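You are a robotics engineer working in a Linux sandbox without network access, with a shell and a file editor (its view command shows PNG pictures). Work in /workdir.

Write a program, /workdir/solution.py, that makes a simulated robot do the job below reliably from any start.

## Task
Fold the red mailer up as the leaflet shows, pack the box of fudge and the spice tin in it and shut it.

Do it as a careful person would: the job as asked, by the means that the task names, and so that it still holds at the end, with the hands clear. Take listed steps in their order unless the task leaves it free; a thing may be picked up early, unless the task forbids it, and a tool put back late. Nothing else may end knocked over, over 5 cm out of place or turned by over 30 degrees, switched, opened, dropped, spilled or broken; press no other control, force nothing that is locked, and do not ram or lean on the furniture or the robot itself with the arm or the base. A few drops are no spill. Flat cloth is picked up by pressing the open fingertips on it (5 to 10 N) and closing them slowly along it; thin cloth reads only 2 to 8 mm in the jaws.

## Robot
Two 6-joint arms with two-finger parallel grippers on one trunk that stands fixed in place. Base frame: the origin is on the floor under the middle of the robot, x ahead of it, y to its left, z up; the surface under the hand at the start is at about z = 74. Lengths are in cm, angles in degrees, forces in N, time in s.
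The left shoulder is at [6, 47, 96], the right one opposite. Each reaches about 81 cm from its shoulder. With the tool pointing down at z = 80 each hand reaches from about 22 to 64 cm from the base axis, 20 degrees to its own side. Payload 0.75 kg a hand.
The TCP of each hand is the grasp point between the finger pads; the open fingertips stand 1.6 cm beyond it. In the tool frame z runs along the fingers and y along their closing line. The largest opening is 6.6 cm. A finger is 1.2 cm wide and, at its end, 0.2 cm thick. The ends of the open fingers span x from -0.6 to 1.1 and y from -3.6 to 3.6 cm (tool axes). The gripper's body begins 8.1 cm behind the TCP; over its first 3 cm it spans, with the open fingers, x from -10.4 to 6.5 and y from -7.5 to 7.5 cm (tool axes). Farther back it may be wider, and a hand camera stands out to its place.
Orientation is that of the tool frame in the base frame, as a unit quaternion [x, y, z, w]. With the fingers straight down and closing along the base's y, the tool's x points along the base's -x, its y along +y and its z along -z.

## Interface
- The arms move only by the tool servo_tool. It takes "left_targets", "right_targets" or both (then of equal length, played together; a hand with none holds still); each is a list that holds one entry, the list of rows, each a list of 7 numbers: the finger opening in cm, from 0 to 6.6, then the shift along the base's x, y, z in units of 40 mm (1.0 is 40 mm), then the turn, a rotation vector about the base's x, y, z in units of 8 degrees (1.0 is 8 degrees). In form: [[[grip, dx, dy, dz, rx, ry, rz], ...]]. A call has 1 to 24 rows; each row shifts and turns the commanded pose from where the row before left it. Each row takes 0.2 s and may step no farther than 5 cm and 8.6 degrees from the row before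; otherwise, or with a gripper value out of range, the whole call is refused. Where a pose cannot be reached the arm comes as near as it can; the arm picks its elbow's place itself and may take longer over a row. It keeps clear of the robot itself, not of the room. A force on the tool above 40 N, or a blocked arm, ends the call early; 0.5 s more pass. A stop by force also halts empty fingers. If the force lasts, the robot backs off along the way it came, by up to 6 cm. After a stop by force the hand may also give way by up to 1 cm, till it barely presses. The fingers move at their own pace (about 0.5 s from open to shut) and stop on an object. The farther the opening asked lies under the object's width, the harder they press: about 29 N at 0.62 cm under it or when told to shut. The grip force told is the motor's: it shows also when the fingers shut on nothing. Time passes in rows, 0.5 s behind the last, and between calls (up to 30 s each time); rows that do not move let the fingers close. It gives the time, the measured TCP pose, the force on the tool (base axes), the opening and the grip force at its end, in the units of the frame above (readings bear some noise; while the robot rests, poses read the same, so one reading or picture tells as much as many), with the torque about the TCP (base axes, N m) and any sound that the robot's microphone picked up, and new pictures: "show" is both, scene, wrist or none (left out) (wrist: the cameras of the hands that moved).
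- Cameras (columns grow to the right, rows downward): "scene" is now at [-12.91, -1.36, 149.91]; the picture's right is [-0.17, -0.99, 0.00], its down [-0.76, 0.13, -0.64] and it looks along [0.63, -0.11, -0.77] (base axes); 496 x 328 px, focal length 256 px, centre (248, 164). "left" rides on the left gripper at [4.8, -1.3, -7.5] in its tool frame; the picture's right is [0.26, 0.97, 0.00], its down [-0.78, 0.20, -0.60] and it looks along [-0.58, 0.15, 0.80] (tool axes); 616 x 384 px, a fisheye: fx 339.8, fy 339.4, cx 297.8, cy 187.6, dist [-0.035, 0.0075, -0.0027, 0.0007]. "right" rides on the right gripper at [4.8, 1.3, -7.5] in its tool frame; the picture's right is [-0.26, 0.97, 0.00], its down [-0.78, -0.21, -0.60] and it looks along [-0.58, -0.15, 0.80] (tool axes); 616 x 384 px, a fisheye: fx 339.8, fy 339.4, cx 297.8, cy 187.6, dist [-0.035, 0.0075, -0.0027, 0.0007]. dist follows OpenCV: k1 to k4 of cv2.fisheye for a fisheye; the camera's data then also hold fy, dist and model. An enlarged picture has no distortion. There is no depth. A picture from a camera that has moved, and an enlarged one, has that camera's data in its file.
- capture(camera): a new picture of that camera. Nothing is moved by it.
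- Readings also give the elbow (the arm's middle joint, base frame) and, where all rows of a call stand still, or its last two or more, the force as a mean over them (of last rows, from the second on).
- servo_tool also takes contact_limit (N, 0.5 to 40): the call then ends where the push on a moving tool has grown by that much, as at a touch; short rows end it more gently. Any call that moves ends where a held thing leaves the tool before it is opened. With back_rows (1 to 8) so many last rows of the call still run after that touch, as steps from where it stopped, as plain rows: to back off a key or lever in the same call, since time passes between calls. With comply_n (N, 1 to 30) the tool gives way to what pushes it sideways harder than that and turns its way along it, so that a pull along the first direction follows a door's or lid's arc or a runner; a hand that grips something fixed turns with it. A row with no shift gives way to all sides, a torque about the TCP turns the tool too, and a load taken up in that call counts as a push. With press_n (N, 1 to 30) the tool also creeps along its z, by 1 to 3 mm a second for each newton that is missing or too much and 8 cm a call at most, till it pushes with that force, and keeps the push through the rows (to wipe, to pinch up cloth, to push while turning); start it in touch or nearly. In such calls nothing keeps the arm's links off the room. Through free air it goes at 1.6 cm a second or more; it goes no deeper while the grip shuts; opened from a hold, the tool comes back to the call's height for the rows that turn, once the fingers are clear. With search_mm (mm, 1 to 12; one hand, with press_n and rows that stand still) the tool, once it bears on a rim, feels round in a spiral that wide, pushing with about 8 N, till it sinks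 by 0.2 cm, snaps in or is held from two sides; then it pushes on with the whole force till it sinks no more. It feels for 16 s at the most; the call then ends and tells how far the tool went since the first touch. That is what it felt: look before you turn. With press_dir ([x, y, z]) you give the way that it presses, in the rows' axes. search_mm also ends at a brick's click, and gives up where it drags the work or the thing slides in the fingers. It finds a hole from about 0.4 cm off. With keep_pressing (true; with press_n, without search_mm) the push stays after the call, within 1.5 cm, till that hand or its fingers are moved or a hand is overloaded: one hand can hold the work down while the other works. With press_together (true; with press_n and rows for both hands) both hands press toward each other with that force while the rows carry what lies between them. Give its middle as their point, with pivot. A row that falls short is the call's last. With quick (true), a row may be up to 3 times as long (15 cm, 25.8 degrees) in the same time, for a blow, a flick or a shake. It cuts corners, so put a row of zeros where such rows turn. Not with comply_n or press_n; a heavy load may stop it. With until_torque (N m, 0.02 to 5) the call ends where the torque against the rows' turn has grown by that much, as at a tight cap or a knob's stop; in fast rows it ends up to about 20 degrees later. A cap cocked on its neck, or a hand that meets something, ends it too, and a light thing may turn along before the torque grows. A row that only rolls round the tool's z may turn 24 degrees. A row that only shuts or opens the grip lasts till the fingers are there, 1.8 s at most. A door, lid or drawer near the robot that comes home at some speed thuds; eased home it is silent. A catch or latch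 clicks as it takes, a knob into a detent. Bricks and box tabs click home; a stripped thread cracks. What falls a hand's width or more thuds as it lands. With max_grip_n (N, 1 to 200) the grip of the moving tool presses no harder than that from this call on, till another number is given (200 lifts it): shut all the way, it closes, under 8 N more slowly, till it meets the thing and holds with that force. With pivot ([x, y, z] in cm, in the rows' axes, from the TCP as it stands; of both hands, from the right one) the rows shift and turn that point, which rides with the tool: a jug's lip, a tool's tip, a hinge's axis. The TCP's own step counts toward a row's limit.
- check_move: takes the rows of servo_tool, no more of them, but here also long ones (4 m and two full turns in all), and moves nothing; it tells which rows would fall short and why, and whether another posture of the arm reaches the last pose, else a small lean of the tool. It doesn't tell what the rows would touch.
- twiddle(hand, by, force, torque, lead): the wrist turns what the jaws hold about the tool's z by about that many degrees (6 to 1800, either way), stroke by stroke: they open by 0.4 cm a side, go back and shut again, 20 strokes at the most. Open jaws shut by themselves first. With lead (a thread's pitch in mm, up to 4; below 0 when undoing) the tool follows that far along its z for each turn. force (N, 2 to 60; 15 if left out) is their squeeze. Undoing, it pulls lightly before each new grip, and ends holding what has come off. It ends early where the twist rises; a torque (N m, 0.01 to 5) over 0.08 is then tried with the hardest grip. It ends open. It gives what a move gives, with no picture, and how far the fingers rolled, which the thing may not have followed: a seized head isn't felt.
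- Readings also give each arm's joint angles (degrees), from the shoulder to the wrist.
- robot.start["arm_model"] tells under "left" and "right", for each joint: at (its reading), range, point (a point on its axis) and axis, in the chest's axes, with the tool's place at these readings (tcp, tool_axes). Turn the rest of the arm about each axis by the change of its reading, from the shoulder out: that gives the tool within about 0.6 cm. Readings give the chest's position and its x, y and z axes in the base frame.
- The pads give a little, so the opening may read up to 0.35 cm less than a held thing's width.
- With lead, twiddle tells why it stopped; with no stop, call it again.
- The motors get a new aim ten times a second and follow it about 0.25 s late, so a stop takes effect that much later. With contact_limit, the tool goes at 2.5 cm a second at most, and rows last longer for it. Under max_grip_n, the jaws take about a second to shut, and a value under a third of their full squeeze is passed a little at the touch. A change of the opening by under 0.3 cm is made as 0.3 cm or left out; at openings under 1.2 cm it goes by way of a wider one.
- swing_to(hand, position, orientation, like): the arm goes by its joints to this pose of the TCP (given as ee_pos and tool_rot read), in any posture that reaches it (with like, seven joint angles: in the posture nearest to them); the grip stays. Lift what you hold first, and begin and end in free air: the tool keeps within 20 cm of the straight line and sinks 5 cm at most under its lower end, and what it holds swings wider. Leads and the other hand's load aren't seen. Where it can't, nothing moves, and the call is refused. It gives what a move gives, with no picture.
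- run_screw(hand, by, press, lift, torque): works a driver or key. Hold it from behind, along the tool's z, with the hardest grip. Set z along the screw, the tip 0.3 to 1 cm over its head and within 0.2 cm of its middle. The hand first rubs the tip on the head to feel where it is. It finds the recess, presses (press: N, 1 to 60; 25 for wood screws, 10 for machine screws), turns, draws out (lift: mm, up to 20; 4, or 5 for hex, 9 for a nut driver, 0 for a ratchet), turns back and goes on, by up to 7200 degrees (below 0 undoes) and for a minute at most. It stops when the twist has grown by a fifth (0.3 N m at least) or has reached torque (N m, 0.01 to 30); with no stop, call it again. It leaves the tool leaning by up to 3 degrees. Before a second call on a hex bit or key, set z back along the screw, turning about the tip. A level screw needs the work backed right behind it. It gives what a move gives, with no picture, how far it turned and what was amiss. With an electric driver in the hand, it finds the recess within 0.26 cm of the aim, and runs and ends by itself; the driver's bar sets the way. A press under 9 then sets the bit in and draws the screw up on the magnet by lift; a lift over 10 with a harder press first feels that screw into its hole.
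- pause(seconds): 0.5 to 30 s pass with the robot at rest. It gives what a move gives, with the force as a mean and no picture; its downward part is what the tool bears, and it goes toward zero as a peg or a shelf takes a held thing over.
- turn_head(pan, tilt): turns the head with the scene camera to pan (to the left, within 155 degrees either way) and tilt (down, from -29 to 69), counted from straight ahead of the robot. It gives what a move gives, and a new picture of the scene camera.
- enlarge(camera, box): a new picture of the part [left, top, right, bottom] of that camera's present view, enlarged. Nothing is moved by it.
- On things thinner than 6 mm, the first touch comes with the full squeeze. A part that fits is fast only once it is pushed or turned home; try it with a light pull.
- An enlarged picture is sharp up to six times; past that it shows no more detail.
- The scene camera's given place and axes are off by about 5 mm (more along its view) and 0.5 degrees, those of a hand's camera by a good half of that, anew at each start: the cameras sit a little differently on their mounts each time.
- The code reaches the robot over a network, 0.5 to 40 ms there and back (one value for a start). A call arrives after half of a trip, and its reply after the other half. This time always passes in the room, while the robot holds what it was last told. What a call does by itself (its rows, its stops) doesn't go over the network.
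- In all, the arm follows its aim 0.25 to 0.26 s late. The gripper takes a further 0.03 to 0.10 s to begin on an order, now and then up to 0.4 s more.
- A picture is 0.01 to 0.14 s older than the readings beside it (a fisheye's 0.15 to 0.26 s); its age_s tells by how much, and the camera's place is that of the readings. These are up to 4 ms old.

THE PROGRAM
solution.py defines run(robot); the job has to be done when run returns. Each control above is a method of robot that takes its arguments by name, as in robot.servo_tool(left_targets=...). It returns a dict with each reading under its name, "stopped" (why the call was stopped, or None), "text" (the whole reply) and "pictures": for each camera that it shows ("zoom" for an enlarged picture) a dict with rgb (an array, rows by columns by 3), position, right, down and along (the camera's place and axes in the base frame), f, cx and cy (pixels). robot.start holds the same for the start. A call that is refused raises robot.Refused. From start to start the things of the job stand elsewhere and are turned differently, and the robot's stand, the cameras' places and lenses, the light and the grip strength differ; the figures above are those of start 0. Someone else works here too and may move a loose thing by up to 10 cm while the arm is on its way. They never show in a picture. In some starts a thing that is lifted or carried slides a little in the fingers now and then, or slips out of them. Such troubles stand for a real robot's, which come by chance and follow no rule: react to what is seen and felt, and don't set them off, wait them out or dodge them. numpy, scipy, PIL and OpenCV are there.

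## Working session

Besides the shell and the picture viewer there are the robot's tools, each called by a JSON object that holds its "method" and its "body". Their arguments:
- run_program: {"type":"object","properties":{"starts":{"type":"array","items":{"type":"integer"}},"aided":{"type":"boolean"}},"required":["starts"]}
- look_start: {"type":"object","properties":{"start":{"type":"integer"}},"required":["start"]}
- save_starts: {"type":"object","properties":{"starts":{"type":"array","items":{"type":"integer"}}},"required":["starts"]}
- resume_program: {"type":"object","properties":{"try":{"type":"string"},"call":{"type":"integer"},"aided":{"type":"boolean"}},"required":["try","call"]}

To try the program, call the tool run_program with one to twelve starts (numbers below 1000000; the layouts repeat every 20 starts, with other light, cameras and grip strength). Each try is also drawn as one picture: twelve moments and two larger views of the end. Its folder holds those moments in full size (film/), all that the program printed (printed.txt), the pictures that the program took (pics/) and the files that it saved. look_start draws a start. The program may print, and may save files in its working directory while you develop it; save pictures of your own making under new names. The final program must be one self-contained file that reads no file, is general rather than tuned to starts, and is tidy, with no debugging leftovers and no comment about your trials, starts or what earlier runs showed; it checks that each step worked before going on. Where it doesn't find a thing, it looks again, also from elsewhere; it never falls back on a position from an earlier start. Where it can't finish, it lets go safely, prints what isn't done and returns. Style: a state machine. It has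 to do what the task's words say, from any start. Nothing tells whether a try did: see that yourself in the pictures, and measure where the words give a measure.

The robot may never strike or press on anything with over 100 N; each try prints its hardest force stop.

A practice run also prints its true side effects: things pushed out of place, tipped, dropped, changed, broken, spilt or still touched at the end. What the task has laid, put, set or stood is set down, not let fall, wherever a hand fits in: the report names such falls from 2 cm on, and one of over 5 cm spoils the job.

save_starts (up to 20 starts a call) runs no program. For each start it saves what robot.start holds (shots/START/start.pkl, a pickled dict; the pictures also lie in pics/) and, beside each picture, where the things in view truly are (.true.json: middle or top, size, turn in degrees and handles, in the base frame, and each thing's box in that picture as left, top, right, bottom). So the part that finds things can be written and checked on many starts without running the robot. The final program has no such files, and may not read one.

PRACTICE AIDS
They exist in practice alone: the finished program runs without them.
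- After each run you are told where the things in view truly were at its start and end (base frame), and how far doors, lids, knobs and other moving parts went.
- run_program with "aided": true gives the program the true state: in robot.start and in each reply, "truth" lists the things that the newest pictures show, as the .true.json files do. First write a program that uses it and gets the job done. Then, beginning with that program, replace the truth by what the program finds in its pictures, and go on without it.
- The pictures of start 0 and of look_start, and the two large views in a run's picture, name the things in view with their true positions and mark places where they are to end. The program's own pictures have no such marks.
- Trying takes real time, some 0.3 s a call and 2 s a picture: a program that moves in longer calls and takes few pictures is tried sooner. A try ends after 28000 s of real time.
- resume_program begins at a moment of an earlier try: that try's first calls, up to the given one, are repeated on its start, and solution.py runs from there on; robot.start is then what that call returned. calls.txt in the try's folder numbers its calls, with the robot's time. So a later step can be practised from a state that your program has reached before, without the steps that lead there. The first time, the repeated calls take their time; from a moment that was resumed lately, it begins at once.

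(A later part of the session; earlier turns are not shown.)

```bash
cd /workdir; cat src/f_poses.py src/g_plan.py src/h_moves.py
```

```text
# --------------------------------------------------------------------------
# Hand poses on the mailer m; level vectors and spots are in its own axes
# --------------------------------------------------------------------------
HAND_OF = {"L": "left", "R": "right"}
OTHER = {"left": "right", "right": "left", "L": "R", "R": "L"}

Fold = namedtuple("Fold", "name hinge out length camera lean opening force")
FRONT_WALL = Fold("front", (3.5, -5.4), (0, -1), 6.5, (-1, 0), (8, -9), OPEN, 12.5)
FRONT_EDGE = FRONT_WALL._replace(lean=(1, -11))
BACK_EARS = {side: Fold("back ear " + side, (s * 8.48, 7.2), (s, 0), 4.97, (0, -1), (13 * s, 0), 3.2, 8) for side, s in SIDES.items()}
SIDE_WALLS = {side: Fold("inner " + side, (s * 15.33, -0.5), (s, 0), 6.95, (0, 1), (9 * s, -3), 4.6, 10) for side, s in SIDES.items()}

Pin = namedtuple("Pin", "hand spot lean roll")
FRONT_PINS = Pin("left", (2.5, 3.3), (-20, 20), 270), Pin("left", (-4.0, 3.3), (-20, 20), 270)
EAR_PINS = {"R": Pin("left", (-4.0, 2.0), (-18, 0), 345), "L": Pin("right", (4.0, 2.0), (18, 0), 195)}

FRONT_CREASE, EAR_CREASE, FRONT_REST, BACK_HALFWAY, FLAP_ANGLE = 149.0, 162.0, 86.0, 37.0, 114.0
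WIDE = 5.9
FIRST_PINCHES = {"L": ((1.8, 3.2), 18), "R": ((1.8, 3.2), 5)}
SECOND_PINCH = (3.2, 3.1), 30

WING_SWEEP = ((4.5, -2.8, 1.5), (4.5, -0.8, 2.0), (4.4, 1.0, 3.6), (3.8, 2.5, 5.4), (2.5, 3.7, 6.2), (0.8, 4.2, 6.2),
              (-1.0, 3.6, 5.6), (-2.4, 2.3, 3.8), (-2.9, 1.2, 2.0), (-2.9, 0.3, SHUT))
WING_LEAVING = ((-2.9, 1.2, 2.0), (-2.4, 2.2, 3.6), (-1.4, 3.1, 5.0), (0.2, 3.6, 5.0), (1.8, 3.3, 5.0), (7.0, 3.0, 5.0))
EAR_SWEEP = ((4.0, -2.1, SHUT), (4.0, -0.4, 1.2), (3.9, 0.8, 2.2), (3.2, 2.2, 3.6), (1.8, 3.3, 4.7), (0.2, 3.6, 5.0),
             (-1.4, 3.1, 4.5), (-2.4, 2.2, 3.5), (-2.9, 1.2, 2.0), (-2.9, 0.3, SHUT))
FLAP_SWEEP = ((4.8, -2.8, 1.5), (4.8, -0.8, 2.0), (4.8, 1.4, 4.0), (4.5, 3.3, 6.0), (3.4, 4.7, OPEN), (1.8, 5.1, OPEN), (0.0, 4.8, 6.2))
FLAP_SPOT, TUCKED = 0.5, 67

PAD = TIP - [0.0, 0.0, 0.65]
PITCH = 13.0
PACKED = {FUDGE: (-3.3, 0.45, 9.0), TIN: (3.5, 0.4, -9.0)}


def toward_shoulder(hand, point):
    return unit((SHOULDER[hand] - point) * [1, 1, 0])


def frame(m, lean, closing, camera):
    return hand_frame(*(m.axes @ [*vector, 0.0] for vector in (lean, closing, camera)))


def carried(pose, m, place):
    """A pose that rides with the mailer from m to another place."""
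    turn = place.axes @ m.axes.T
    return place.at(0, 0) + turn @ (pose[0] - m.at(0, 0)), turn @ pose[1], pose[2]


def pinning(m, pin):
    """Shut fingertips on the base."""
    return tips_at(m.at(*pin.spot, CARD), frame(m, pin.lean, (-sind(pin.roll), cosd(pin.roll)), (cosd(pin.roll), sind(pin.roll))))


def finger_at(m, fold, angle, gap=0.0, depth=0.0):
    """The outer finger bears on a panel that stands at an angle.

    The fingertip reaches past the panel's edge by depth; gap keeps the pad away from the panel.
    """
    out, R = m.axes @ [*fold.out, 0.0], frame(m, fold.lean, fold.out, fold.camera)
    along, face = out * cosd(angle) + UP * sind(angle), out * sind(angle) - UP * cosd(angle)
    point = m.at(*fold.hinge, CARD / 2) + fold.length * along + CARD / 2 * face
    if angle < 90 - np.dot(fold.lean, fold.out):
        point = point + depth * R[:, 2] + gap * out
    else:
        point = point - depth * along + gap * face
    return tips_at(point, R, fold.opening, out)


def edge_angle(m, fold):
    """How steeply the line from a crease to the free edge beyond it rises."""
    R, t = m.panel_poses()[fold.name]
    edge = R @ [*(np.array(fold.hinge) + fold.length * np.array(fold.out)), 0.0] + t - m.at(*fold.hinge, CARD / 2)
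    return np.degrees(np.arctan2(edge[2], edge @ m.axes @ [*fold.out, 0.0]))


def sweep_round(crease, out, ahead, R, steps):
    """One finger sweeps a panel round its crease, from `out` through `ahead`, and pinches it flat."""
    return [tips_at(crease + a * out + b * ahead, R, opening, ahead) for a, b, opening in steps]


def ear_sweep(m, side, steps=EAR_SWEEP):
    """The sweep of a front ear, which ends pinched to the standing wall."""
    s, (U, V, _) = SIDES[side], m.axes.T
    up, inward = UP * sind(FRONT_REST) - V * cosd(FRONT_REST), V * sind(FRONT_REST) + UP * cosd(FRONT_REST)
    R = from_rotvec((90 - FRONT_REST) * U) @ frame(m, (s * 13, 0), (0, 1), (-s, 0))
    return sweep_round(m.at(s * 8.48, -5.4, CARD / 2) + 3.0 * up, s * U, inward, R, steps)


def front_pinch(m, side):
    """Open astride the front wall, nearly shut, and shut on it."""
    return ear_sweep(m, side, ((-2.9, 1.8, 3.3), (-2.9, 0.75, 1.5), (-2.9, 0.0, SHUT)))


def back_ear_pinch(m, side, spot, lean):
    """A spot of a back ear between the fingertips; spot counts up the wall and away from it."""
    along, height = rot_z(m.angles["back"])[:2, :2] @ spot
    return tips_at(m.at(SIDES[side] * 8.48, 5.4 + along, CARD / 2 + height), frame(m, (0, lean), (1, 0), (0, -SIDES[side])))


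def round_back_crease(m, pose, angle):
    hinge, turn = m.at(0, 5.4, CARD / 2), from_rotvec(angle * m.axes[:, 0])
    return hinge + turn @ (pose[0] - hinge), turn @ pose[1], pose[2]


def astride(m, side, height, opening, inward=0.0):
    """A finger on each side of the line where a side's ears stand."""
    return tips_at(m.at(SIDES[side] * (8.48 - inward), 1.5, height), frame(m, (0, -18), (1, 0), (0, 1)), opening)


def side_frame(m, side, lean, back=-9.0):
    return frame(m, (SIDES[side] * lean, back), (1, 0), (0, 1))


def side_point(m, side, outer, top, inner, reach, gap=0.0):
    """A point on the outside of a side's inner wall, `reach` from its crease."""
    total = outer + top + inner
    links = ((6.5, outer), (0.69, outer + top), (reach, total), (CARD / 2 + gap, total - 90))
    out, height = sum(length * np.array([cosd(angle), sind(angle)]) for length, angle in links)
    return m.at(SIDES[side] * (8.83 + out), -0.5, CARD / 2 + height)


def side_push(m, side, outer, top, inner, depth, gap=0.0, opening=4.6):
    """The outer finger bears on a side's edge, or on its face once that is steep enough."""
    lean, out = np.interp(outer, [0, 60], [9, 16]), SIDES[side] * m.axes[:, 0]
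    R = side_frame(m, side, lean, np.interp(outer, [0, 50], [-3, -9]))
    if outer + top + inner < 90 - lean:
        point = side_point(m, side, outer, top, inner, 6.26) + depth * R[:, 2] + gap * out
    else:
        point = side_point(m, side, outer, top, inner, 6.26 - depth, gap)
    return tips_at(point, R, opening, out)


def side_roll(m, side, outer, top, inner, reach, lean, opening=None, gap=0.0):
    """The inner finger bears on the inner wall; the other one stays on the outer wall unless an opening is given."""
    point, out = side_point(m, side, outer, top, inner, reach, gap), SIDES[side] * m.axes[:, 0]
    opening = opening or (m.at(SIDES[side] * 9.1, 0) - point) @ out / cosd(lean)
    return tips_at(point, side_frame(m, side, lean), opening, -out)


def side_foot(m, side, opening):
    """Astride a rolled side, the outer pad at its foot."""
    return tips_at(m.at(SIDES[side] * 9.05, -0.5, 0.75), side_frame(m, side, np.interp(opening, [1.8, 4.2], [2, 5])), opening, SIDES[side] * m.axes[:, 0])


def wall_pinch(m, side, height, opening):
    """Astride a finished side wall."""
    return tips_at(m.at(SIDES[side] * 8.48, -0.5, height), side_frame(m, side, 0), opening)


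def wall_top(m):
    """The fingertips on top of the right wall, clear of the lid's way."""
    return tips_at(m.at(8.65, -2.0, 6.8), frame(m, (33, 0), (1, 0), (0, 1)), 0.5)


def wing_sweep(m, side, steps):
    """The sweep of a wing, with the fingers coming nearly level from its side."""
    s, (R, t) = SIDES[side], m.panel_poses()["lid"]
    out, up, ahead = s * R[:, 0], R[:, 1], R[:, 2]
    tool = tool_frame(-out * sind(72) - up * cosd(72), ahead)
    return sweep_round(R @ [s * 7.75, 18.2, 0] + t, out, ahead, tool if tool[2, 0] < 0 else tool @ rot_z(180), steps)


def lid_frame(m, lean):
    """Tool axes for the left hand over the lid; lean is toward the back."""
    return from_rotvec(-lean * m.axes[:, 0]) @ frame(m, (-18, 0), (0, 1), (1, 0))


def flap_sweep(m):
    """A pose beside the flap, then the sweep."""
    R, t = m.panel_poses()["lid"]
    sweep = sweep_round(R @ [FLAP_SPOT, 22.38, 0] + t, R[:, 1], R[:, 2], lid_frame(m, 0), FLAP_SWEEP)
    return [moved(sweep[0], -9 * R[:, 0]), *sweep]


def wedge(m, lid, flap=FLAP_ANGLE, slack=0.0):
    """One fingertip on the folded flap and the other on the back of the lid, or behind it by some slack."""
    poses = m.changed(angles={"lid": lid, "flap": flap}).panel_poses()
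    front, ridge = (R @ [FLAP_SPOT, v, -CARD / 2] + t for (R, t), v in ((poses["flap"], 25.9), (poses["lid"], 22.38)))
    R, normal = lid_frame(m, -min(16.0, lid / 3)), poses["lid"][0][:, 2]
    return tips_at(front, R, min(OPEN, slack + abs((ridge - front) @ normal / (R[:, 1] @ normal))), -m.axes[:, 1])


def on_lid(m, lid, reach, lean, opening=OPEN):
    """The open hand with its rear fingertip on the lid."""
    R, t = m.changed(angles={"lid": lid}).panel_poses()["lid"]
    return tips_at(R @ [FLAP_SPOT, 11.9 + reach, -CARD / 2] + t, lid_frame(m, lean), opening, m.axes[:, 1])


def lid_front(m):
    return tips_at(m.at(0, -3.6, 6.8), lid_frame(m, 5))


def grasp_at(item, pitch, opening=OPEN):
    """The pads beside an item's middle; the fisheye is on its +x side and the hand leans the other way."""
    R = hand_frame(-pitch * item.R[:, 0], item.R[:, 1], item.R[:, 0])
    return item.p - R @ PAD, R, opening


def packed(m, goods, back=0.0):
    """An item just over its place in the box, tilted so that the hand leans away from the near wall."""
    u, v, tilt = PACKED[goods]
    return Item(goods, m.at(u, v - back, CARD + goods.height / 2 + 0.4), m.axes @ rot_y(tilt) @ rot_z(90))


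# --------------------------------------------------------------------------
# Choosing where on the table each stage of the job is done
# --------------------------------------------------------------------------
Stage = namedtuple("Stage", "poses angles card supports")
EASY = 2.0
ORIGIN = Mailer(0.0, 0.0, 0.0)


def card_points(m):
    return m.edges(m.at(0, 0, 50))[0][::4]


def build_stages():
    """For each stage, with the mailer at the origin: key poses, the creases at its start, the card's extent, spots that bear a load."""
    flat = ORIGIN
    front = flat.changed(angles={"front": FRONT_REST})
    eared = front.changed(angles={name: 100.0 for name in PANELS if "ear" in name})
    half, walled = eared.changed(angles={"back": BACK_HALFWAY}), eared.changed(angles={"back": 90.0})
    box = flat.changed(angles={name: 90.0 for name in PANELS if name.split()[0] in ("front", "back", "outer", "top", "inner")})

    def stage(shapes, folds=(), left=(), right=()):
        spots = [np.add(fold.hinge, (fold.length + 0.5) * np.array(fold.out)) for fold in folds] + [(-7, -4), (7, -4), (-7, 4), (7, 4)]
        return Stage([("left", pose) for pose in left] + [("right", pose) for pose in right], shapes[0].angles,
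                     np.concatenate([card_points(m) for m in shapes]), np.array([flat.at(*spot) for spot in spots]))

    def lifted(pose, by=8.0):
        return [pose, moved(pose, by * UP)]

    def prying(fold):
        return [moved(finger_at(flat, fold, 0, 1.6), 0.3 * UP), moved(finger_at(flat, fold, 0, 0.8), 9 * UP)]

    def creasing(fold, angle):
        return prying(fold) + [finger_at(flat, fold, a, 0, 1.3) for a in (angle, 130, 110, 80)] + [moved(finger_at(flat, fold, 85, 1.2, 1.3), 5 * UP)]

    def sweeping(side):
        return lifted(ear_sweep(flat, side)[0], 6) + ear_sweep(flat, side)[2::2]

    def holding(side):
        return lifted(front_pinch(flat, side)[0], 6)

    def halfway(side):
        return lifted(round_back_crease(flat, back_ear_pinch(flat, side, *FIRST_PINCHES[side]), BACK_HALFWAY + 1), 6)

    def back_ear(side):
        return (creasing(BACK_EARS[side], EAR_CREASE) + lifted(pinning(flat, EAR_PINS[OTHER[side]]))
                + lifted(back_ear_pinch(flat, side, *FIRST_PINCHES[side]), 7) + halfway(side)[:1])

    def siding(side):
        pushes = ((30, 10, 38, 1.6), (60, 10, 33, 2.2), (90, 7, 22, 5.1, 0, WIDE), (92, 60, 34, 5.1, 0, WIDE), (92, 102, 34, 5.1, 0, WIDE))
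        return prying(SIDE_WALLS[side]) + [side_push(flat, side, *push) for push in pushes] + lifted(side_foot(flat, side, 4.2), 10)

    def winging(side):
        return wing_sweep(box, side, ((8.5, 2.5, 5.0), (8.0, -2.8, 1.5), *WING_SWEEP[::2]))

    def shutting(m):
        return flap_sweep(m) + [wedge(m, 48), wedge(m, TUCKED), on_lid(m, 88, 6.8, 6), lid_front(m)]

    drifted = Mailer(1.0, 1.2, -5.0, box.angles)
    second = back_ear_pinch(half, "L", *SECOND_PINCH)
    packing = [moved(grasp_at(packed(box, goods, back), PITCH, goods.width + 0.7), height * UP)
               for goods in PACKED for height, back in ((0, 0), (7.3, 2))]
    return {
        "front wall": stage([flat, front], [FRONT_WALL], [pose for pin in FRONT_PINS for pose in lifted(pinning(flat, pin))],
                            prying(FRONT_EDGE) + creasing(FRONT_WALL, FRONT_CREASE) + holding("R")),
        "left front ear": stage([front], left=sweeping("L") + holding("L"), right=holding("R")),
        "right front ear": stage([front], left=holding("L"), right=sweeping("R")),
        "back ears": stage([eared, half], BACK_EARS.values(), back_ear("L") + holding("L"), back_ear("R")),
        "left side": stage([half, walled], [SIDE_WALLS["L"]],
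                           halfway("L") + lifted(second, 5) + lifted(round_back_crease(flat, second, 56), 10) + siding("L"),
                           halfway("R") + lifted(astride(flat, "R", CARD, 3.0, 0.4), 10)),
        "right side": stage([walled.changed(angles={"outer L": 90.0})], [SIDE_WALLS["R"]], lifted(wall_pinch(flat, "L", 0.8, 3.0)), siding("R")),
        "pack left": stage([box], left=packing),
        "pack right": stage([box], right=packing),
        "lid": stage([box], left=winging("L") + shutting(box) + shutting(drifted), right=winging("R") + [wall_top(box), wall_top(drifted)]),
    }


STAGES = build_stages()
PLACES = [(x, y, yaw) for x in np.arange(27.0, 42.0, 0.5) for y in np.arange(-4.0, 17.0, 2) for yaw in np.arange(-110.0, -34.0, 5)]


def laid(points, place):
    """Points given for the mailer at the origin, for the mailer at a place."""
    return points @ place.axes.T + [place.x, place.y, 0.0]


def apart(a, b):
    """A rough length of the way from one place of the mailer to another."""
    return np.hypot(a.x - b.x, a.y - b.y) + 0.2 * abs(wrap(a.yaw - b.yaw))


class Plan:
    """A place of the mailer for each stage, and ways between places."""

    def __init__(self, rig, room):
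        self.rig, self.room, self.places = rig, room, {}
        last = Mailer(32.0, 6.0, -70.0)
        for name in STAGES:
            last = self.places[name] = self.best_place(name, last)

    def card_gap(self, points):
        """How far the card keeps from the things on the table and from the robot; what lies flat passes below its platform."""
< truncated lines 309-359 >
... = []
        for name, stage in STAGES.items():
            goal = self.places[name]
            shapes = [corners for place in self.way(Mailer(m.x, m.y, m.yaw, stage.angles), goal) for corners in place.corners()]
            shapes += [cloud[cloud[:, 2] < TABLE + 3.0] for _, pose in stage.poses for cloud in [hand_cloud(carried(pose, ORIGIN, goal))]]
            outlines += [cv2.convexHull(points[:, :2].astype("f4"))[:, 0] for points in shapes if (points[:, 2] < TABLE + 3.0).any()]
            m = goal
        return footprint(outlines)


# --------------------------------------------------------------------------
# Getting the hands to the mailer, holding it and moving it about
# --------------------------------------------------------------------------
ASIDE = {hand: (np.array([27.0, -50.0 * s, 97.0]), tool_frame(-UP, [0, 1, 0]), OPEN) for hand, s in MIRROR.items()}


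class Moves:
    """What both hands do at every stage."""

    def __init__(self, rig):
        self.rig, self.eyes = rig, Eyes(rig)
        self.mailer = self.room = self.plan = None

    def expect(self, angles):
        self.mailer = self.mailer.changed(angles=angles)

    def look(self, *hands, slack=0.8, loose=()):
        """Bring the mailer's place and its loose creases up to date; with little slack it must not have moved far."""
        before = self.mailer
        self.mailer = self.eyes.follow_mailer(before, hands, slack, dict(loose))
        if slack < 1.0 and apart(before, self.mailer) > 4.0:
            raise Trouble("the mailer is not where it was")

    def rest_pose(self, hand):
        s = -MIRROR[hand]
        return np.array([31.0, 5.0 + 27.0 * s, 95.0]), hand_frame([0, 0, 0], [1, 0, 0], [0, -s, 0]), self.rig[hand].grip

    def rise(self, *hands, height=84.0, **options):
        """Up until the fingertips are at a height: straight, or slanting as little as the other hand and the arms' reach allow."""
        low = [self.rig[hand] for hand in hands if self.rig[hand].tips[2] < height - 0.5]
        for ahead, aside in ((0, 0), (0, 0.15), (0.2, 0.15), (0, 0.4), (0.4, 0.4), (0, 0.8)) if low else ():
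            ways = {arm.hand: through([arm.pose, moved(arm.pose, (height - arm.tips[2]) * np.array([ahead, -aside * MIRROR[arm.hand], 1.0]))], 2.5) for arm in low}
            if not self.rig.hindrance(ways):
                self.rig.follow(ways, free=True, **options)
                return
        if low:
            raise Trouble("found no way up for the hands")

    def leeway(self, pose, other):
        """How far a hand keeps from the other hand, the robot's platform, the mailer and the things on the table."""
        return min(hands_gap(pose, other), platform_gap(pose), self.mailer.clearance([pose]), self.room.gap(hand_cloud(pose)))

    def route(self, hand, goal, other=None, held=None):
        """A way through free air, straight by the joints or round by some roomy poses.

        held is a carried item in the tool's axes; it is kept low, but clear of the table.
        """
        arm, other = self.rig[hand], other or self.rig[OTHER[hand]].pose
        start, s, load, card = arm.target, MIRROR[hand], held and held.points, self.mailer.standing()
        floor = min((p + R @ TIP)[2] for p, R, _ in (start, goal)) - 0.5

        def aloft(pose):
            p, R, _ = pose
            return moved(pose, UP * max(0.0, floor - (p + R @ TIP)[2], TABLE + 2.3 - (p + load @ R.T)[:, 2].min() if held else 0.0))

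        def leeway(pose):
            if not held:
                return self.leeway(pose, other)
            points = pose[0] + load @ pose[1].T
            return min(self.leeway(moved(pose, 0, held.goods.width), other), cdist(points, card).min(), self.room.gap(points))

        need = min(1.8, leeway(start) - 0.3, leeway(goal) - 0.3)
        shifts = [(0, 0, 0), (0, 0, 4), (0, 0, 8), (-1, -7 * s, 3), (-2, -14 * s, 6), (-7, 0, 4), (-14, 0, 6), (-4, 7 * s, 4)]
        shifts += [(0, -4 * s, 0), (3, -8 * s, 0), (-4, -4 * s, 0)] if held else []
        poses = [moved(end, np.array(shift)) for end in (start, goal) for shift in shifts] + [self.rest_pose(hand)]
        last, rest = len(shifts), len(poses) - 1

        @lru_cache(maxsize=None)
        def leg(a, b):
            if a == b:
                return []
            if b == last or arm.can_reach([poses[b]]):
                way = [aloft(pose) for pose in arm.joint_way(poses[b], poses[a])]
                if all(leeway(pose) > need and joint_margin(arm.joints(*pose[:2])) > -2 for pose in way):
                    return way + way[-1:] * (b != last)
            return None

        def length(chain):
            return sum(np.linalg.norm((poses[a][0] - poses[b][0]) * [1, 1, 4 if held else 1]) + 2 * (a != b) for a, b in zip(chain, chain[1:]))

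        for chain in sorted(((0, a, *middle, last + b, last) for a in range(last) for b in range(last) for middle in ((), (rest,))), key=length):
            if all(leg(a, b) is not None for a, b in zip(chain, chain[1:])):
                return [pose for a, b in zip(chain, chain[1:]) for pose in leg(a, b)]
        raise Trouble(f"found no free way for the {hand} hand")

    def travel(self, goals):
        """Move hands through free air, together where their ways keep apart."""
        if len(goals) == 2:
            try:
                ways = {hand: self.route(hand, goals[hand], goals[OTHER[hand]]) for hand in HANDS}
            except Trouble:
                ways = None
            if ways and min(hands_gap(*[way[min(k, len(way) - 1)] for way in ways.values()]) for k in range(max(map(len, ways.values())))) > 2:
                self.rig.follow(ways, free=True)
                return
        for hand in sorted(goals, key=lambda hand: -hands_gap(goals[hand], self.rig[OTHER[hand]].pose)):
            self.rig.follow({hand: self.route(hand, goals[hand])}, free=True)

    def withdraw(self, *hands):
        self.rise(*hands)
        goals = {hand: self.rest_pose(hand) for hand in hands}
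        self.travel({hand: goal for hand, goal in goals.items() if steps_between(self.rig[hand].pose, goal, 2.0, 8.0) > 1})

    def come_down(self, poses, above=0.7, height=83.0):
        """Bring hands from above to a little over some poses."""
        self.travel({hand: moved(pose, UP * max(above + 1, height - (pose[0] + pose[1] @ TIP)[2])) for hand, pose in poses.items()})
        for gap, step in ((above + 1, 2.5), (above, 0.6)):
            self.rig.follow({hand: through([self.rig[hand].target, moved(pose, UP * gap)], step) for hand, pose in poses.items()}, free=True)

    def push_down(self, hand, force, **options):
        """Push straight down; the soft arm needs a command that slants toward its shoulder for that."""
        return self.rig.press(hand, force, unit(-UP + 0.3 * toward_shoulder(hand, self.rig[hand].tips)), **options)

    def hold_down(self, hand, force):
        """From a light touch, build up a push that lasts."""
        for _ in range(3):
            if not (self.push_down(hand, force / 2, rows=4) or self.push_down(hand, force, keep_pressing=True)):
                return
        raise Trouble(f"the {hand} hand could not hold the mailer down")

    def touch(self, hand, wedged=False):
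        """Lower the fingertips onto flat card, and correct the hand's own height by that; wedged fingers may stop short."""
        arm = self.rig[hand]
        for _ in range(3):
            self.push_down(hand, 4)
            R = arm.pose[1]
            error = TABLE + CARD - (arm.tips[2] - 0.5 * abs(R[2, 0]) - (arm.width / 2 + 0.1) * abs(R[2, 1]))
            print("   touch", hand, f1(error, 2))  # dev
            if error > -0.9 - wedged:
                arm.base[2] += np.clip(error, -0.5 if wedged else -0.9, 0.8)
                return
        raise Trouble(f"something is in the way of the {hand} fingertips")

    def open_fingers(self, hand, opening):
        """Open the fingers, and only then lift the limit on their squeeze."""
        pose = moved(self.rig[hand].target, 0, opening)
        self.rig.follow({hand: [pose]}, settle=2)
        self.rig.follow({hand: [pose]}, max_grip_n=200)

    def let_go(self, hand, opening=None, height=84.0):
        """Take the load off a hand, open it and lift it clear; one that points sideways first draws back."""
        arm = self.rig[hand]
        if arm.force[2] > 12:
            self.push_down(hand, 3)
        if opening is not None:
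            self.open_fingers(hand, opening)
        backward = -arm.pose[1][:, 2]
        if backward[2] < 0.6:
            self.rig.line(hand, moved(arm.pose, 9 * backward), free=True)
        self.rise(hand, height=height)

    def pin(self, pin):
        """Hold the base down with shut fingertips."""
        self.come_down({pin.hand: pinning(self.mailer, pin)}, above=0.5)
        self.touch(pin.hand)
        self.hold_down(pin.hand, 21)
        self.note("pinned")

    def clamp(self, hand):
        """Pinch what stands between the fingers, with their tips pressed on the base."""
        self.push_down(hand, 4)
        self.rig[hand].grip = SHUT
        self.push_down(hand, 5, rows=8, max_grip_n=200)
        self.hold_down(hand, 18)
        self.note("clamped")

    def check_pinch(self, hand, what, layers):
        if not layers * CARD - 0.2 < self.rig[hand].width < layers * CARD + 0.45:
            raise Trouble(f"the {hand} hand missed {what}")

    def carry(self, hands, stage):
        """Slide the mailer to a stage's place with the hands that pinch it."""
        m, goal = self.mailer, self.plan.places[stage]
        if apart(m, goal) < 0.6:
            return
        holds = [(hand, self.rig[hand].target) for hand in hands]
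        places = self.plan.way(m, goal, holds)
        ways = {hand: [carried(pose, m, place) for place in places[1:]] for hand, pose in holds}
        for free in set(HANDS) - set(hands):
            if min(hands_gap(pose, self.rig[free].pose) for pose in ways[OTHER[free]]) < 1.5:
                self.withdraw(free)
        self.rig.follow(ways, settle=2)
        self.mailer = places[-1]
        self.note("carried")

    def slide_ways(self, places):
        """A way for a fingertip of each hand on flat card, along as many of some places as the hands can follow."""
        m, options = places[0], {hand: [] for hand in HANDS}
        spots = [("base", 0, 0), ("lid", 0, 17), ("flap", 0, 25)] + [(f"{name} {side}", s * u, v) for side, s in SIDES.items()
                                                                     for name, u, v in (("outer", 12, 0), ("inner", 19, 0), ("wing", 10.5, 17.5))]
        panels = m.panel_poses()
        for name, *spot in spots + [("base", -5.5, 0.5), ("base", 5.5, 0.5)]:
            points = [place.at(*spot, CARD) for place in places]
            for hand in HANDS if panels[name][0][2, 2] > 0.998 else ():
                for lean, turn in ((0, 0), (15, 0), (30, 0), (42, 0), (0, 45), (15, 45), (30, 45)):
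                    poses = [tips_at(point, hand_frame(lean * back, np.cross(UP, camera), camera))
                             for point in points for back in [toward_shoulder(hand, point)] for camera in [rot_z(-MIRROR[hand] * turn) @ back]]
                    count = next((k for k, (point, pose) in enumerate(zip(points, poses)) if self.room.past_edge(point) > -1.0
                                  or self.room.gap(hand_cloud(pose)) < 1.5 or not self.rig[hand].can_reach([pose, moved(pose, 9 * UP)], 5)), len(poses))
                    if count > 2 and m.clearance([poses[0], poses[0]]) > 1.0:
                        options[hand].append((40.0 * count / len(poses) - 0.1 * lean - 0.02 * turn, spot, poses[:count]))
        pairs = sorted(((min(a[0], b[0]) + 0.6 * min(np.hypot(*np.subtract(a[1], b[1])), 32), a[2], b[2])
                        for a in options["left"] for b in options["right"]), key=lambda pair: -pair[0])
        for _, left, right in pairs:
            both = list(zip(left, right))
            if all(a[0][1] > b[0][1] and hands_gap(a, b) > 2.5 for a, b in both[::4] + both[-1:]):
                return {"left": left[:len(both)], "right": right[:len(both)]}
        raise Trouble("found no way to slide the blank")

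    def slide(self, goal):
        """Slide the blank toward a place with a fingertip of each hand on it."""
        rig, ways = self.rig, self.slide_ways(self.plan.way(self.mailer, goal))
        self.come_down({hand: ways[hand][0] for hand in HANDS}, above=1.5)
        self.look()
        rig.follow({hand: through([rig[hand].target, moved(ways[hand][0], 0.5 * UP)], 0.6) for hand in HANDS}, free=True)
        for hand in HANDS:
            self.touch(hand)
            self.push_down(hand, 9)
        before = np.array([rig[hand].tips for hand in HANDS])
        ways = {hand: [moved(pose, UP * (rig[hand].tips[2] - TABLE - CARD)) for pose in ways[hand][1:]] for hand in HANDS}
        for _ in range(4):
            rig.follow(ways, settle=1, press_n=9, press_dir=[0.0, 0.0, -1.0])
            self.note("sliding")
            if max(np.linalg.norm((ways[hand][-1][0] - rig[hand].pose[0])[:2]) for hand in HANDS) < 0.3:
                break
            ways = {hand: through([rig[hand].pose, ways[hand][-1]], 0.5) for hand in HANDS}
        after = np.array([rig[hand].tips for hand in HANDS])
        turn = wrap(np.degrees(np.angle(complex(*(after[0] - after[1])[:2]) / complex(*(before[0] - before[1])[:2]))))
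        centre = after.mean(0) + rot_z(turn) @ (self.mailer.at(0, 0) - before.mean(0))
        self.mailer = Mailer(centre[0], centre[1], self.mailer.yaw + turn, self.mailer.angles)
        self.withdraw(*HANDS)

    def move_box(self, stage):
        """Take the box by a finished side wall and slide it to a stage's place."""
        m = self.mailer
        for side, hand in HAND_OF.items():
            pose = wall_pinch(m, side, 4.0, 3.0)
            ends = [pose, carried(pose, m, self.plan.places[stage])]
            if m.angles["inner " + side] > 80 and self.rig[hand].can_reach(ends + [moved(end, 6 * UP) for end in ends]):
                self.come_down({hand: pose}, above=0.0, height=84.0)
                self.rig.follow({hand: [moved(pose, 0, SHUT)]}, settle=4, max_grip_n=200)
                self.check_pinch(hand, "the side wall", 3)
                self.look(slack=1.2)
                self.carry([hand], stage)
                self.let_go(hand, 3.0)
                self.withdraw(hand)
                return
        raise Trouble("cannot reach the box to move it")

    def bring(self, stage):
        """See to it that the mailer lies where a stage can be done."""
        for _ in range(12):
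            if self.plan.suits(stage, self.mailer):
                return
            self.withdraw(*HANDS)
            if self.mailer.angles["inner L"] > 80:
                self.move_box(stage)
            else:
                self.slide(self.plan.places[stage])
            self.look(slack=1.5)
        raise Trouble("could not bring the mailer into reach")
```

```bash
cd /workdir; sed -n '/def card_gap/,/def swept/p' src/g_plan.py; W=230 dev/l.sh 052_start129 shut_lid | grep -v -e ^sweeping | cut -c1-150 | head -24; W=260 dev/l.sh 052_start141 pack_goods shut_lid | tail -6;  for s in 121 122 123 125 129 131 135 127 134 126 141 145; do grep -e "MARK shut_lid" -e "MARK press_home" runs/052_start$s/log.txt | sed 's/.*(/(/' | tr '\n' ' '; grep -c . /dev/null; done
```

```text
    def card_gap(self, points):
        """How far the card keeps from the things on the table and from the robot; what lies flat passes below its platform."""
        return min(self.room.gap(points), (points[:, 0] - PLATFORM_EDGE + 6.0 * (points[:, 2] < TABLE + 1)).min())

    def ease(self, name, place, enough=-np.inf):
        """The least of a stage's margins at a place, roughly in cm; the search ends once it is below `enough`."""
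        stage = STAGES[name]
        ease = min(EASY, self.card_gap(laid(stage.card, place)) + 0.3, 0.5 - self.room.past_edge(laid(stage.supports, place)).max())
        for hand, pose in stage.poses:
            if ease < enough:
                break
            pose = carried(pose, ORIGIN, place)
            q = self.rig[hand].joints(*pose[:2])
            if q is None:
                return -9.0
            ease = min(ease, joint_margin(q) / 4, platform_gap((*forward(hand, q), pose[2])) - 0.6, self.room.gap(hand_cloud(pose)))
        return ease

    def best_place(self, name, near):
        best, score = near, self.ease(name, near)
        for place in sorted((Mailer(*place) for place in PLACES), key=lambda place: apart(place, near)):
            cost = 0.2 + 0.05 * apart(place, near)
            if EASY - cost < score:
                break
            value = self.ease(name, place, score + cost) - cost
            if value > score:
                best, score = place, value
        return best

    def suits(self, name, m):
        """Whether a stage can be done where the mailer lies; less is asked close to the planned place."""
        goal = self.places[name]
        return self.ease(name, m) > min(1.2, self.ease(name, goal) - 0.5) - 0.9 * (apart(m, goal) < 1.4)

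    def way(self, m, goal, holds=()):
        """Places on a way, bowed round what stands on the table, that the (hand, pose) in holds can follow."""
        change, card = np.array([goal.x - m.x, goal.y - m.y, wrap(goal.yaw - m.yaw)]), card_points(Mailer(0, 0, 0, m.angles))
        count = int(np.ceil(max(np.hypot(*change[:2]) / 0.7, abs(change[2]) / 2.0, 2)))

        def bowed(bow):
            return [m.changed(f * change + 4 * f * (1 - f) * np.array(bow)) for f in np.linspace(0, 1, count + 1)]

        def cost(bow):
            places = bowed(bow)[1:-1:1 + count // 12]
            crowding = np.mean([max(0.0, 1.5 - self.card_gap(laid(card, place))) ** 2 for place in places])
            stuck = sum(not self.rig[hand].can_reach([carried(pose, m, place) for place in places], 1.0) for hand, pose in holds)
            return crowding + 100 * stuck + 0.01 * np.linalg.norm(bow)

        return bowed(min(((x, y, f * change[2]) for x in (0, -1.5, -3, -6) for y in (0, -4, 4) for f in (0, -0.25, 0.25)), key=cost))

    def swept(self, m):
#### MARK shut_lid t 994.2 call 593 wall 2185 cpu 25 (36.3 5.4 -80.8)
lid held t=1006.9 | l (41.03 11.12 12.91) F(-3 2 2) g0.17 || dge=(36.4, 8.9, 75.2, -172, 0) || tin=(37.3, 3.6, 75.2, -98, 0) || M=(36.6, 5.4, 74.2, -8
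   look  36.40 5.27 -81.0 moved 0.06 -0.18 -0.2 n=[202]  ERR -0.20 -0.13 1.0 
   look  36.30 5.13 -82.4 moved -0.10 -0.14 -1.3 n=[218]  ERR -0.20 -0.17 0.6 lid -1/0.4
   look  36.19 5.21 -83.2 moved -0.12 0.08 -0.8 n=[231]  ERR -0.31 -0.09 -0.2 lid -1/0.3
   look  36.19 5.21 -83.3 moved 0.00 0.00 -0.1 n=[231]  ERR -0.31 -0.09 -0.3 lid -1/0.2
wing pinched t=1026.7 | r (42.37 0.86 12.87) F(5 2 0) g0.55 || dge=(36.5, 8.8, 75.2, -173, 0) || tin=(37.3, 3.5, 75.2, -99, 0) || M=(36.6, 5.4, 74.1, 
lid left t=1030.0 | l (39.86 21.39 13.06) F(2 -2 -2) g4.00 | r (42.22 0.93 12.87) F(2 2 0) g0.52 || dge=(36.4, 9.1, 75.3, -175, 0) || tin=(37.1, 3.7, 
   look  36.23 5.53 -84.9 moved 0.04 0.31 -1.6 n=[241]  ERR -0.27 -0.07 0.1 
   look  35.86 5.61 -83.7 moved -0.37 0.09 1.1 n=[259]  ERR -0.24 -0.09 0.3 lid -2/-1.0 || M=(36.1, 5.7, 74.2, -84, 0)
   look  35.73 5.42 -81.6 moved -0.14 -0.20 2.1 n=[224]  ERR -0.17 -0.18 0.4 lid -2/-1.1
   look  35.74 5.40 -82.2 moved 0.02 -0.01 -0.6 n=[210]  ERR -0.16 -0.20 0.8 lid -2/-1.2
wing pinched t=1042.2 | l (40.51 11.18 12.77) F(4 2 -0) g0.64 | r (41.94 0.95 12.92) F(-0 -2 0) g0.52 || dge=(36, 9.1, 75.3, -174, 0) || tin=(36.8, 3.
lid left t=1045.7 | l (38.88 20.74 13.17) F(2 -1 -3) g4.99 || dge=(36.2, 9.2, 75.3, -176, 0) || tin=(36.9, 3.8, 75.3, -102, 0) || M=(36.3, 5.7, 74.2, 
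   look  35.97 5.61 -84.7 moved 0.23 0.21 -2.5 n=[233]  ERR -0.33 -0.09 0.3 
flap t=1065.9 | l (40.16 5.37 16.04) F(5 -3 2) g3.48 || dge=(36.5, 9.2, 75.3, -177, 0) || tin=(37, 3.8, 75.3, -103, 0) || M=(36.5, 5.7, 74.2, -86, 0) 
   wedge lag (0.32 -0.08 0.21)
lid left t=1069.5 | l (39.96 5.34 16.03) F(2 -2 0) g3.48 | r (42.36 -8.47 12.42) F(3 3 -2) g5.02 || dge=(36.6, 9.3, 75.2, -177, 0) || tin=(37.1, 3.9, 
   look  36.30 5.71 -85.6 moved 0.33 0.10 -0.9 n=[170]  ERR -0.30 -0.09 0.4 
Trouble at 'fold the wings and the flap in and shut the lid': a way is out of the right hand's reach.
   at shut_lid > hold_wall_top > come_down > follow
trouble t=1074.4 | r (34.89 -3.11 9.29) F(3 2 -1) g0.41 | flap 110.6
   look  36.57 10.23 -85.9 moved 0.27 4.51 -0.3 n=[154]  ERR -0.33 -0.07 0.1 flap 112/64.2, wing L 92/91.7, wing R 94/103.2 || dge=(36.8, 13.6, 75.2, 
#### MARK shut_lid t 1091.3 call 644 wall 2455 cpu 27 (36.6 10.2 -85.9)
on tin t=1052.6 | l (35.59 4.96 2.41) F(-1 0 10) g0.00 || tin=(35.8, 4.3, 75.2, -162, 0)
tin drawn t=1054.7 | l (35.55 5.95 2.44) F(1 -6 6) g0.00 || tin=(35.8, 5.3, 75.2, -162, 0)
packed t=1056.9 | l (34.94 6.79 7.12) F(1 -3 -2) g0.00 || tin=(35.6, 6, 75.2, -162, 0)
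   look  34.90 7.42 -88.7 moved -0.26 -1.10 3.0 n=[231]  ERR -0.30 -0.38 -0.7 lid -0/-0, back 89/?
   pale (0.47)
#### MARK shut_lid t 1069.0 call 646 wall 2329 cpu 26 (34.9 7.4 -88.7)
(34.9 7.7 -90.5) (35.2 8.3 -96.5) 0
(35.2 0.2 -89.4) (35.7 6.6 -101.0) 0
(36.4 12.1 -81.4) (35.3 12.8 -85.4) 0
(34.9 1.9 -78.8) (34.8 7.4 -81.9) (35.1 9.4 -85.7) 0
(36.3 5.4 -80.8) (36.6 10.2 -85.9) (37.1 12.1 -89.3) 0
(40.1 -1.1 -90.7) (33.9 6.6 -103.2) 0
(35.8 10.9 -72.3) (37.1 6.0 -102.5) 0
(35.0 2.5 -80.8) (35.4 6.9 -104.7) 0
(34.5 1.6 -83.3) (34.7 8.7 -99.9) 0
(34.1 7.9 -90.0) (34.0 8.8 -97.0) 0
(34.9 7.4 -88.7) (35.2 7.3 -89.0) (34.1 6.4 -102.2) 0
(36.1 -0.3 -84.8) (36.4 6.5 -104.0) 0
```

```bash
cd /workdir; for s in 122 123 129 141; do echo == $s; grep -n -B3 -A2 "passed its limit" runs/052_start$s/log.txt | cut -c1-200; done; grep -c "passed its limit" runs/050_*/log.txt
```

```text
== 122
191-lifted t=557.7 | l (31.92 23.37 5.66) e(0.00 0.00 0.00) F(-4 7 3) g4.66 | r (38.16 -1.92 0.44) e(0.10 0.12 -0.01) F(-2 -5 19) g0.20 || M=(35.1, 6.4, 74.1, -81.0, 0) | inner L 38.0 | top L 12.9
192-   look l 34.89 6.13 -81.5 moved -0.12 -0.08 1.2 n=[255, 49] mis=0.00 (-0.06 -0.01 0.12) ERR -0.21 -0.27 -0.5 inner L 14/14.1 || M=(35.1, 6.4, 74.2, -81.0, 0) | inner L 14.1 | top L -0.6
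193-   [servo_tool t=564.0 rows=2] l tips=[31.5  25.87 74.85] F=[ 1.1 -3.8  2.7] g=5.85 
194:      >> stopped in row 2 (left hand): the force on the tool passed its limit at 42 N (the readings are from after the stop); the commanded pose is now the measured one
195-slipped t=567.4 | l (31.56 26.11 0.80) e(0.06 0.24 -0.05) F(1 -0 0) g4.86 | r (38.31 -1.70 0.46) e(0.00 0.00 0.00) F(-4 -5 17) g0.20 || M=(35.2, 6.6, 74.2, -81.0, 0) | inner L 11.0
196-   look l 35.00 6.27 -81.2 moved 0.11 0.14 0.3 n=[251, 47] mis=0.00 (0.18 0.08 -0.87) ERR -0.20 -0.43 -0.2 inner L 10/11.0 || M=(35.2, 6.7, 74.2, -81.0, 1) | outer L -0.5
== 123
218-carried t=699.8 | l (34.51 20.45 3.90) e(-0.15 -0.00 -0.10) F(2 -3 -0) g0.84 | r (30.78 -21.75 19.94) e(-0.12 -0.18 0.04) F(1 0 -0) g2.39 || M=(35.9, 12.5, 74.2, -80.0, 0)
219-   look  36.23 12.26 -80.7 moved -0.27 0.26 -0.7 n=[333] mis=0.00  ERR 0.33 -0.24 -0.7  || M=(35.9, 12.5, 74.1, -80.0, 0) | inner L 99.5
220-   [servo_tool t=729.5 rows=8] l tips=[34.31 20.55 74.26] F=[-0.3 -0.9  4.8] g=0.8 
221:      >> stopped in row 1 (left hand): the force on the tool passed its limit at 40 N (the readings are from after the stop); the commanded pose is now the measured one
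222-clamped t=732.5 | l (34.46 20.42 0.24) e(0.00 0.00 0.00) F(-4 4 20) g0.84 | r (30.77 -21.76 20.12) e(-0.13 -0.20 0.22) F(-1 -1 1) g2.39 || M=(35.9, 12.6, 74.2, -81.0, 0) | top L 80.6
223-   look r 36.52 12.13 -80.5 moved 0.29 -0.13 0.2 n=[228, 35] mis=0.00 (0.18 0.20 0.01) ERR 0.52 -0.27 -0.5  || M=(36.0, 12.4, 74.2, -80.0, 1)
== 129
54-pinned t=236.5 | l (36.62 5.84 0.43) e(0.00 0.00 0.00) F(-4 8 24) g0.00 | r (30.84 -21.56 20.15) e(-0.11 -0.09 0.05) F(2 0 -0) g0.00 || M=(32.3, 5.9, 74.1, -47.0, 0)
55-   look r 32.26 5.75 -47.2 moved 0.33 -0.55 -0.1 n=[160, 68] mis=0.05 (-0.05 -0.01 0.13) ERR -0.04 -0.15 -0.2 
56-   [servo_tool t=246.7 rows=2] r tips=[28.39 -2.07 74.71] F=[ 0.  -1.1  0.3] g=6.58 
57:      >> stopped in row 2 (left hand): the force on the tool passed its limit at 40 N (the readings are from after the stop); the commanded pose is now the measured one
58-slipped t=250.2 | l (37.33 5.43 0.47) e(0.00 0.00 0.00) F(-5 8 23) g0.00 | r (28.40 -2.10 0.71) e(0.01 -0.03 0.00) F(-0 -1 0) g6.61 || M=(32.9, 6.0, 74.1, -48.0, 0)
59-   look r 32.92 5.81 -47.7 moved 0.66 0.06 -0.6 n=[182, 66] mis=0.04 (-0.10 0.05 -0.23) ERR -0.08 -0.09 0.3 front -0/0.0 || M=(33.0, 5.9, 74.1, -48.0, 0)
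== 141
84-      risen 1.10 ahead 0.87 F (-6 -8 -3)
85-      risen 1.55 ahead 1.12 F (-7 -7 -3)
86-   [servo_tool t=326.0 rows=2] r tips=[29.28 -1.58 76.81] F=[ 0.4  1.2 -0.1] g=6.58 
87:      >> stopped in row 2 (left hand): the force on the tool passed its limit at 40 N (the readings are from after the stop); the commanded pose is now the measured one
88-slipped t=329.4 | l (37.34 5.67 0.55) e(0.00 0.00 0.00) F(-5 8 24) g0.00 | r (29.18 -1.70 2.67) e(-0.10 -0.12 -0.14) F(0 1 -0) g6.58 || M=(33.2, 6.4, 74.1, -47.0, 0)
89-   look r 33.10 5.93 -47.5 moved 0.97 0.19 0.2 n=[181, 63] mis=0.00 (-0.04 -0.05 -0.03) ERR -0.10 -0.47 -0.5 front -0/0.1
--
325-   pale (0.47)
326-#### MARK shut_lid t 1069.0 call 646 wall 2329 cpu 26 (34.9 7.4 -88.7)
327-   [servo_tool t=1081.2 rows=6] l tips=[34.59 15.25 80.88] F=[-1.1  1.9  5. ] g=3.02 
328:      >> stopped in row 4 (left hand): the force on the tool passed its limit at 42 N (the readings are from after the stop); the commanded pose is now the measured one
329:Trouble at 'fold the wings and the flap in and shut the lid': stopped in row 4 (left hand): the force on the tool passed its limit at 42 N (the readings are from after the stop); the commanded pos
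330-   at shut_lid > bring > move_box > come_down > follow
331-trouble t=1081.2 | l (34.59 15.25 6.88) e(0.00 0.00 0.00) F(-1 2 5) g3.02 || dge=(35.7, 11.1, 75.2, 180.0, 0) || tin=(36.0, 5.6, 75.2, -162.0, 0) || M=(35.5, 7.5, 74.1, -89.0, 0) | back ear L 91.0
runs/050_start100/log.txt:1
runs/050_start101/log.txt:0
runs/050_start102/log.txt:2
runs/050_start104/log.txt:0
runs/050_start105/log.txt:4
runs/050_start106/log.txt:0
runs/050_start107/log.txt:0
runs/050_start110/log.txt:0
runs/050_start111/log.txt:0
runs/050_start112/log.txt:1
runs/050_start114/log.txt:1
runs/050_start117/log.txt:0
```

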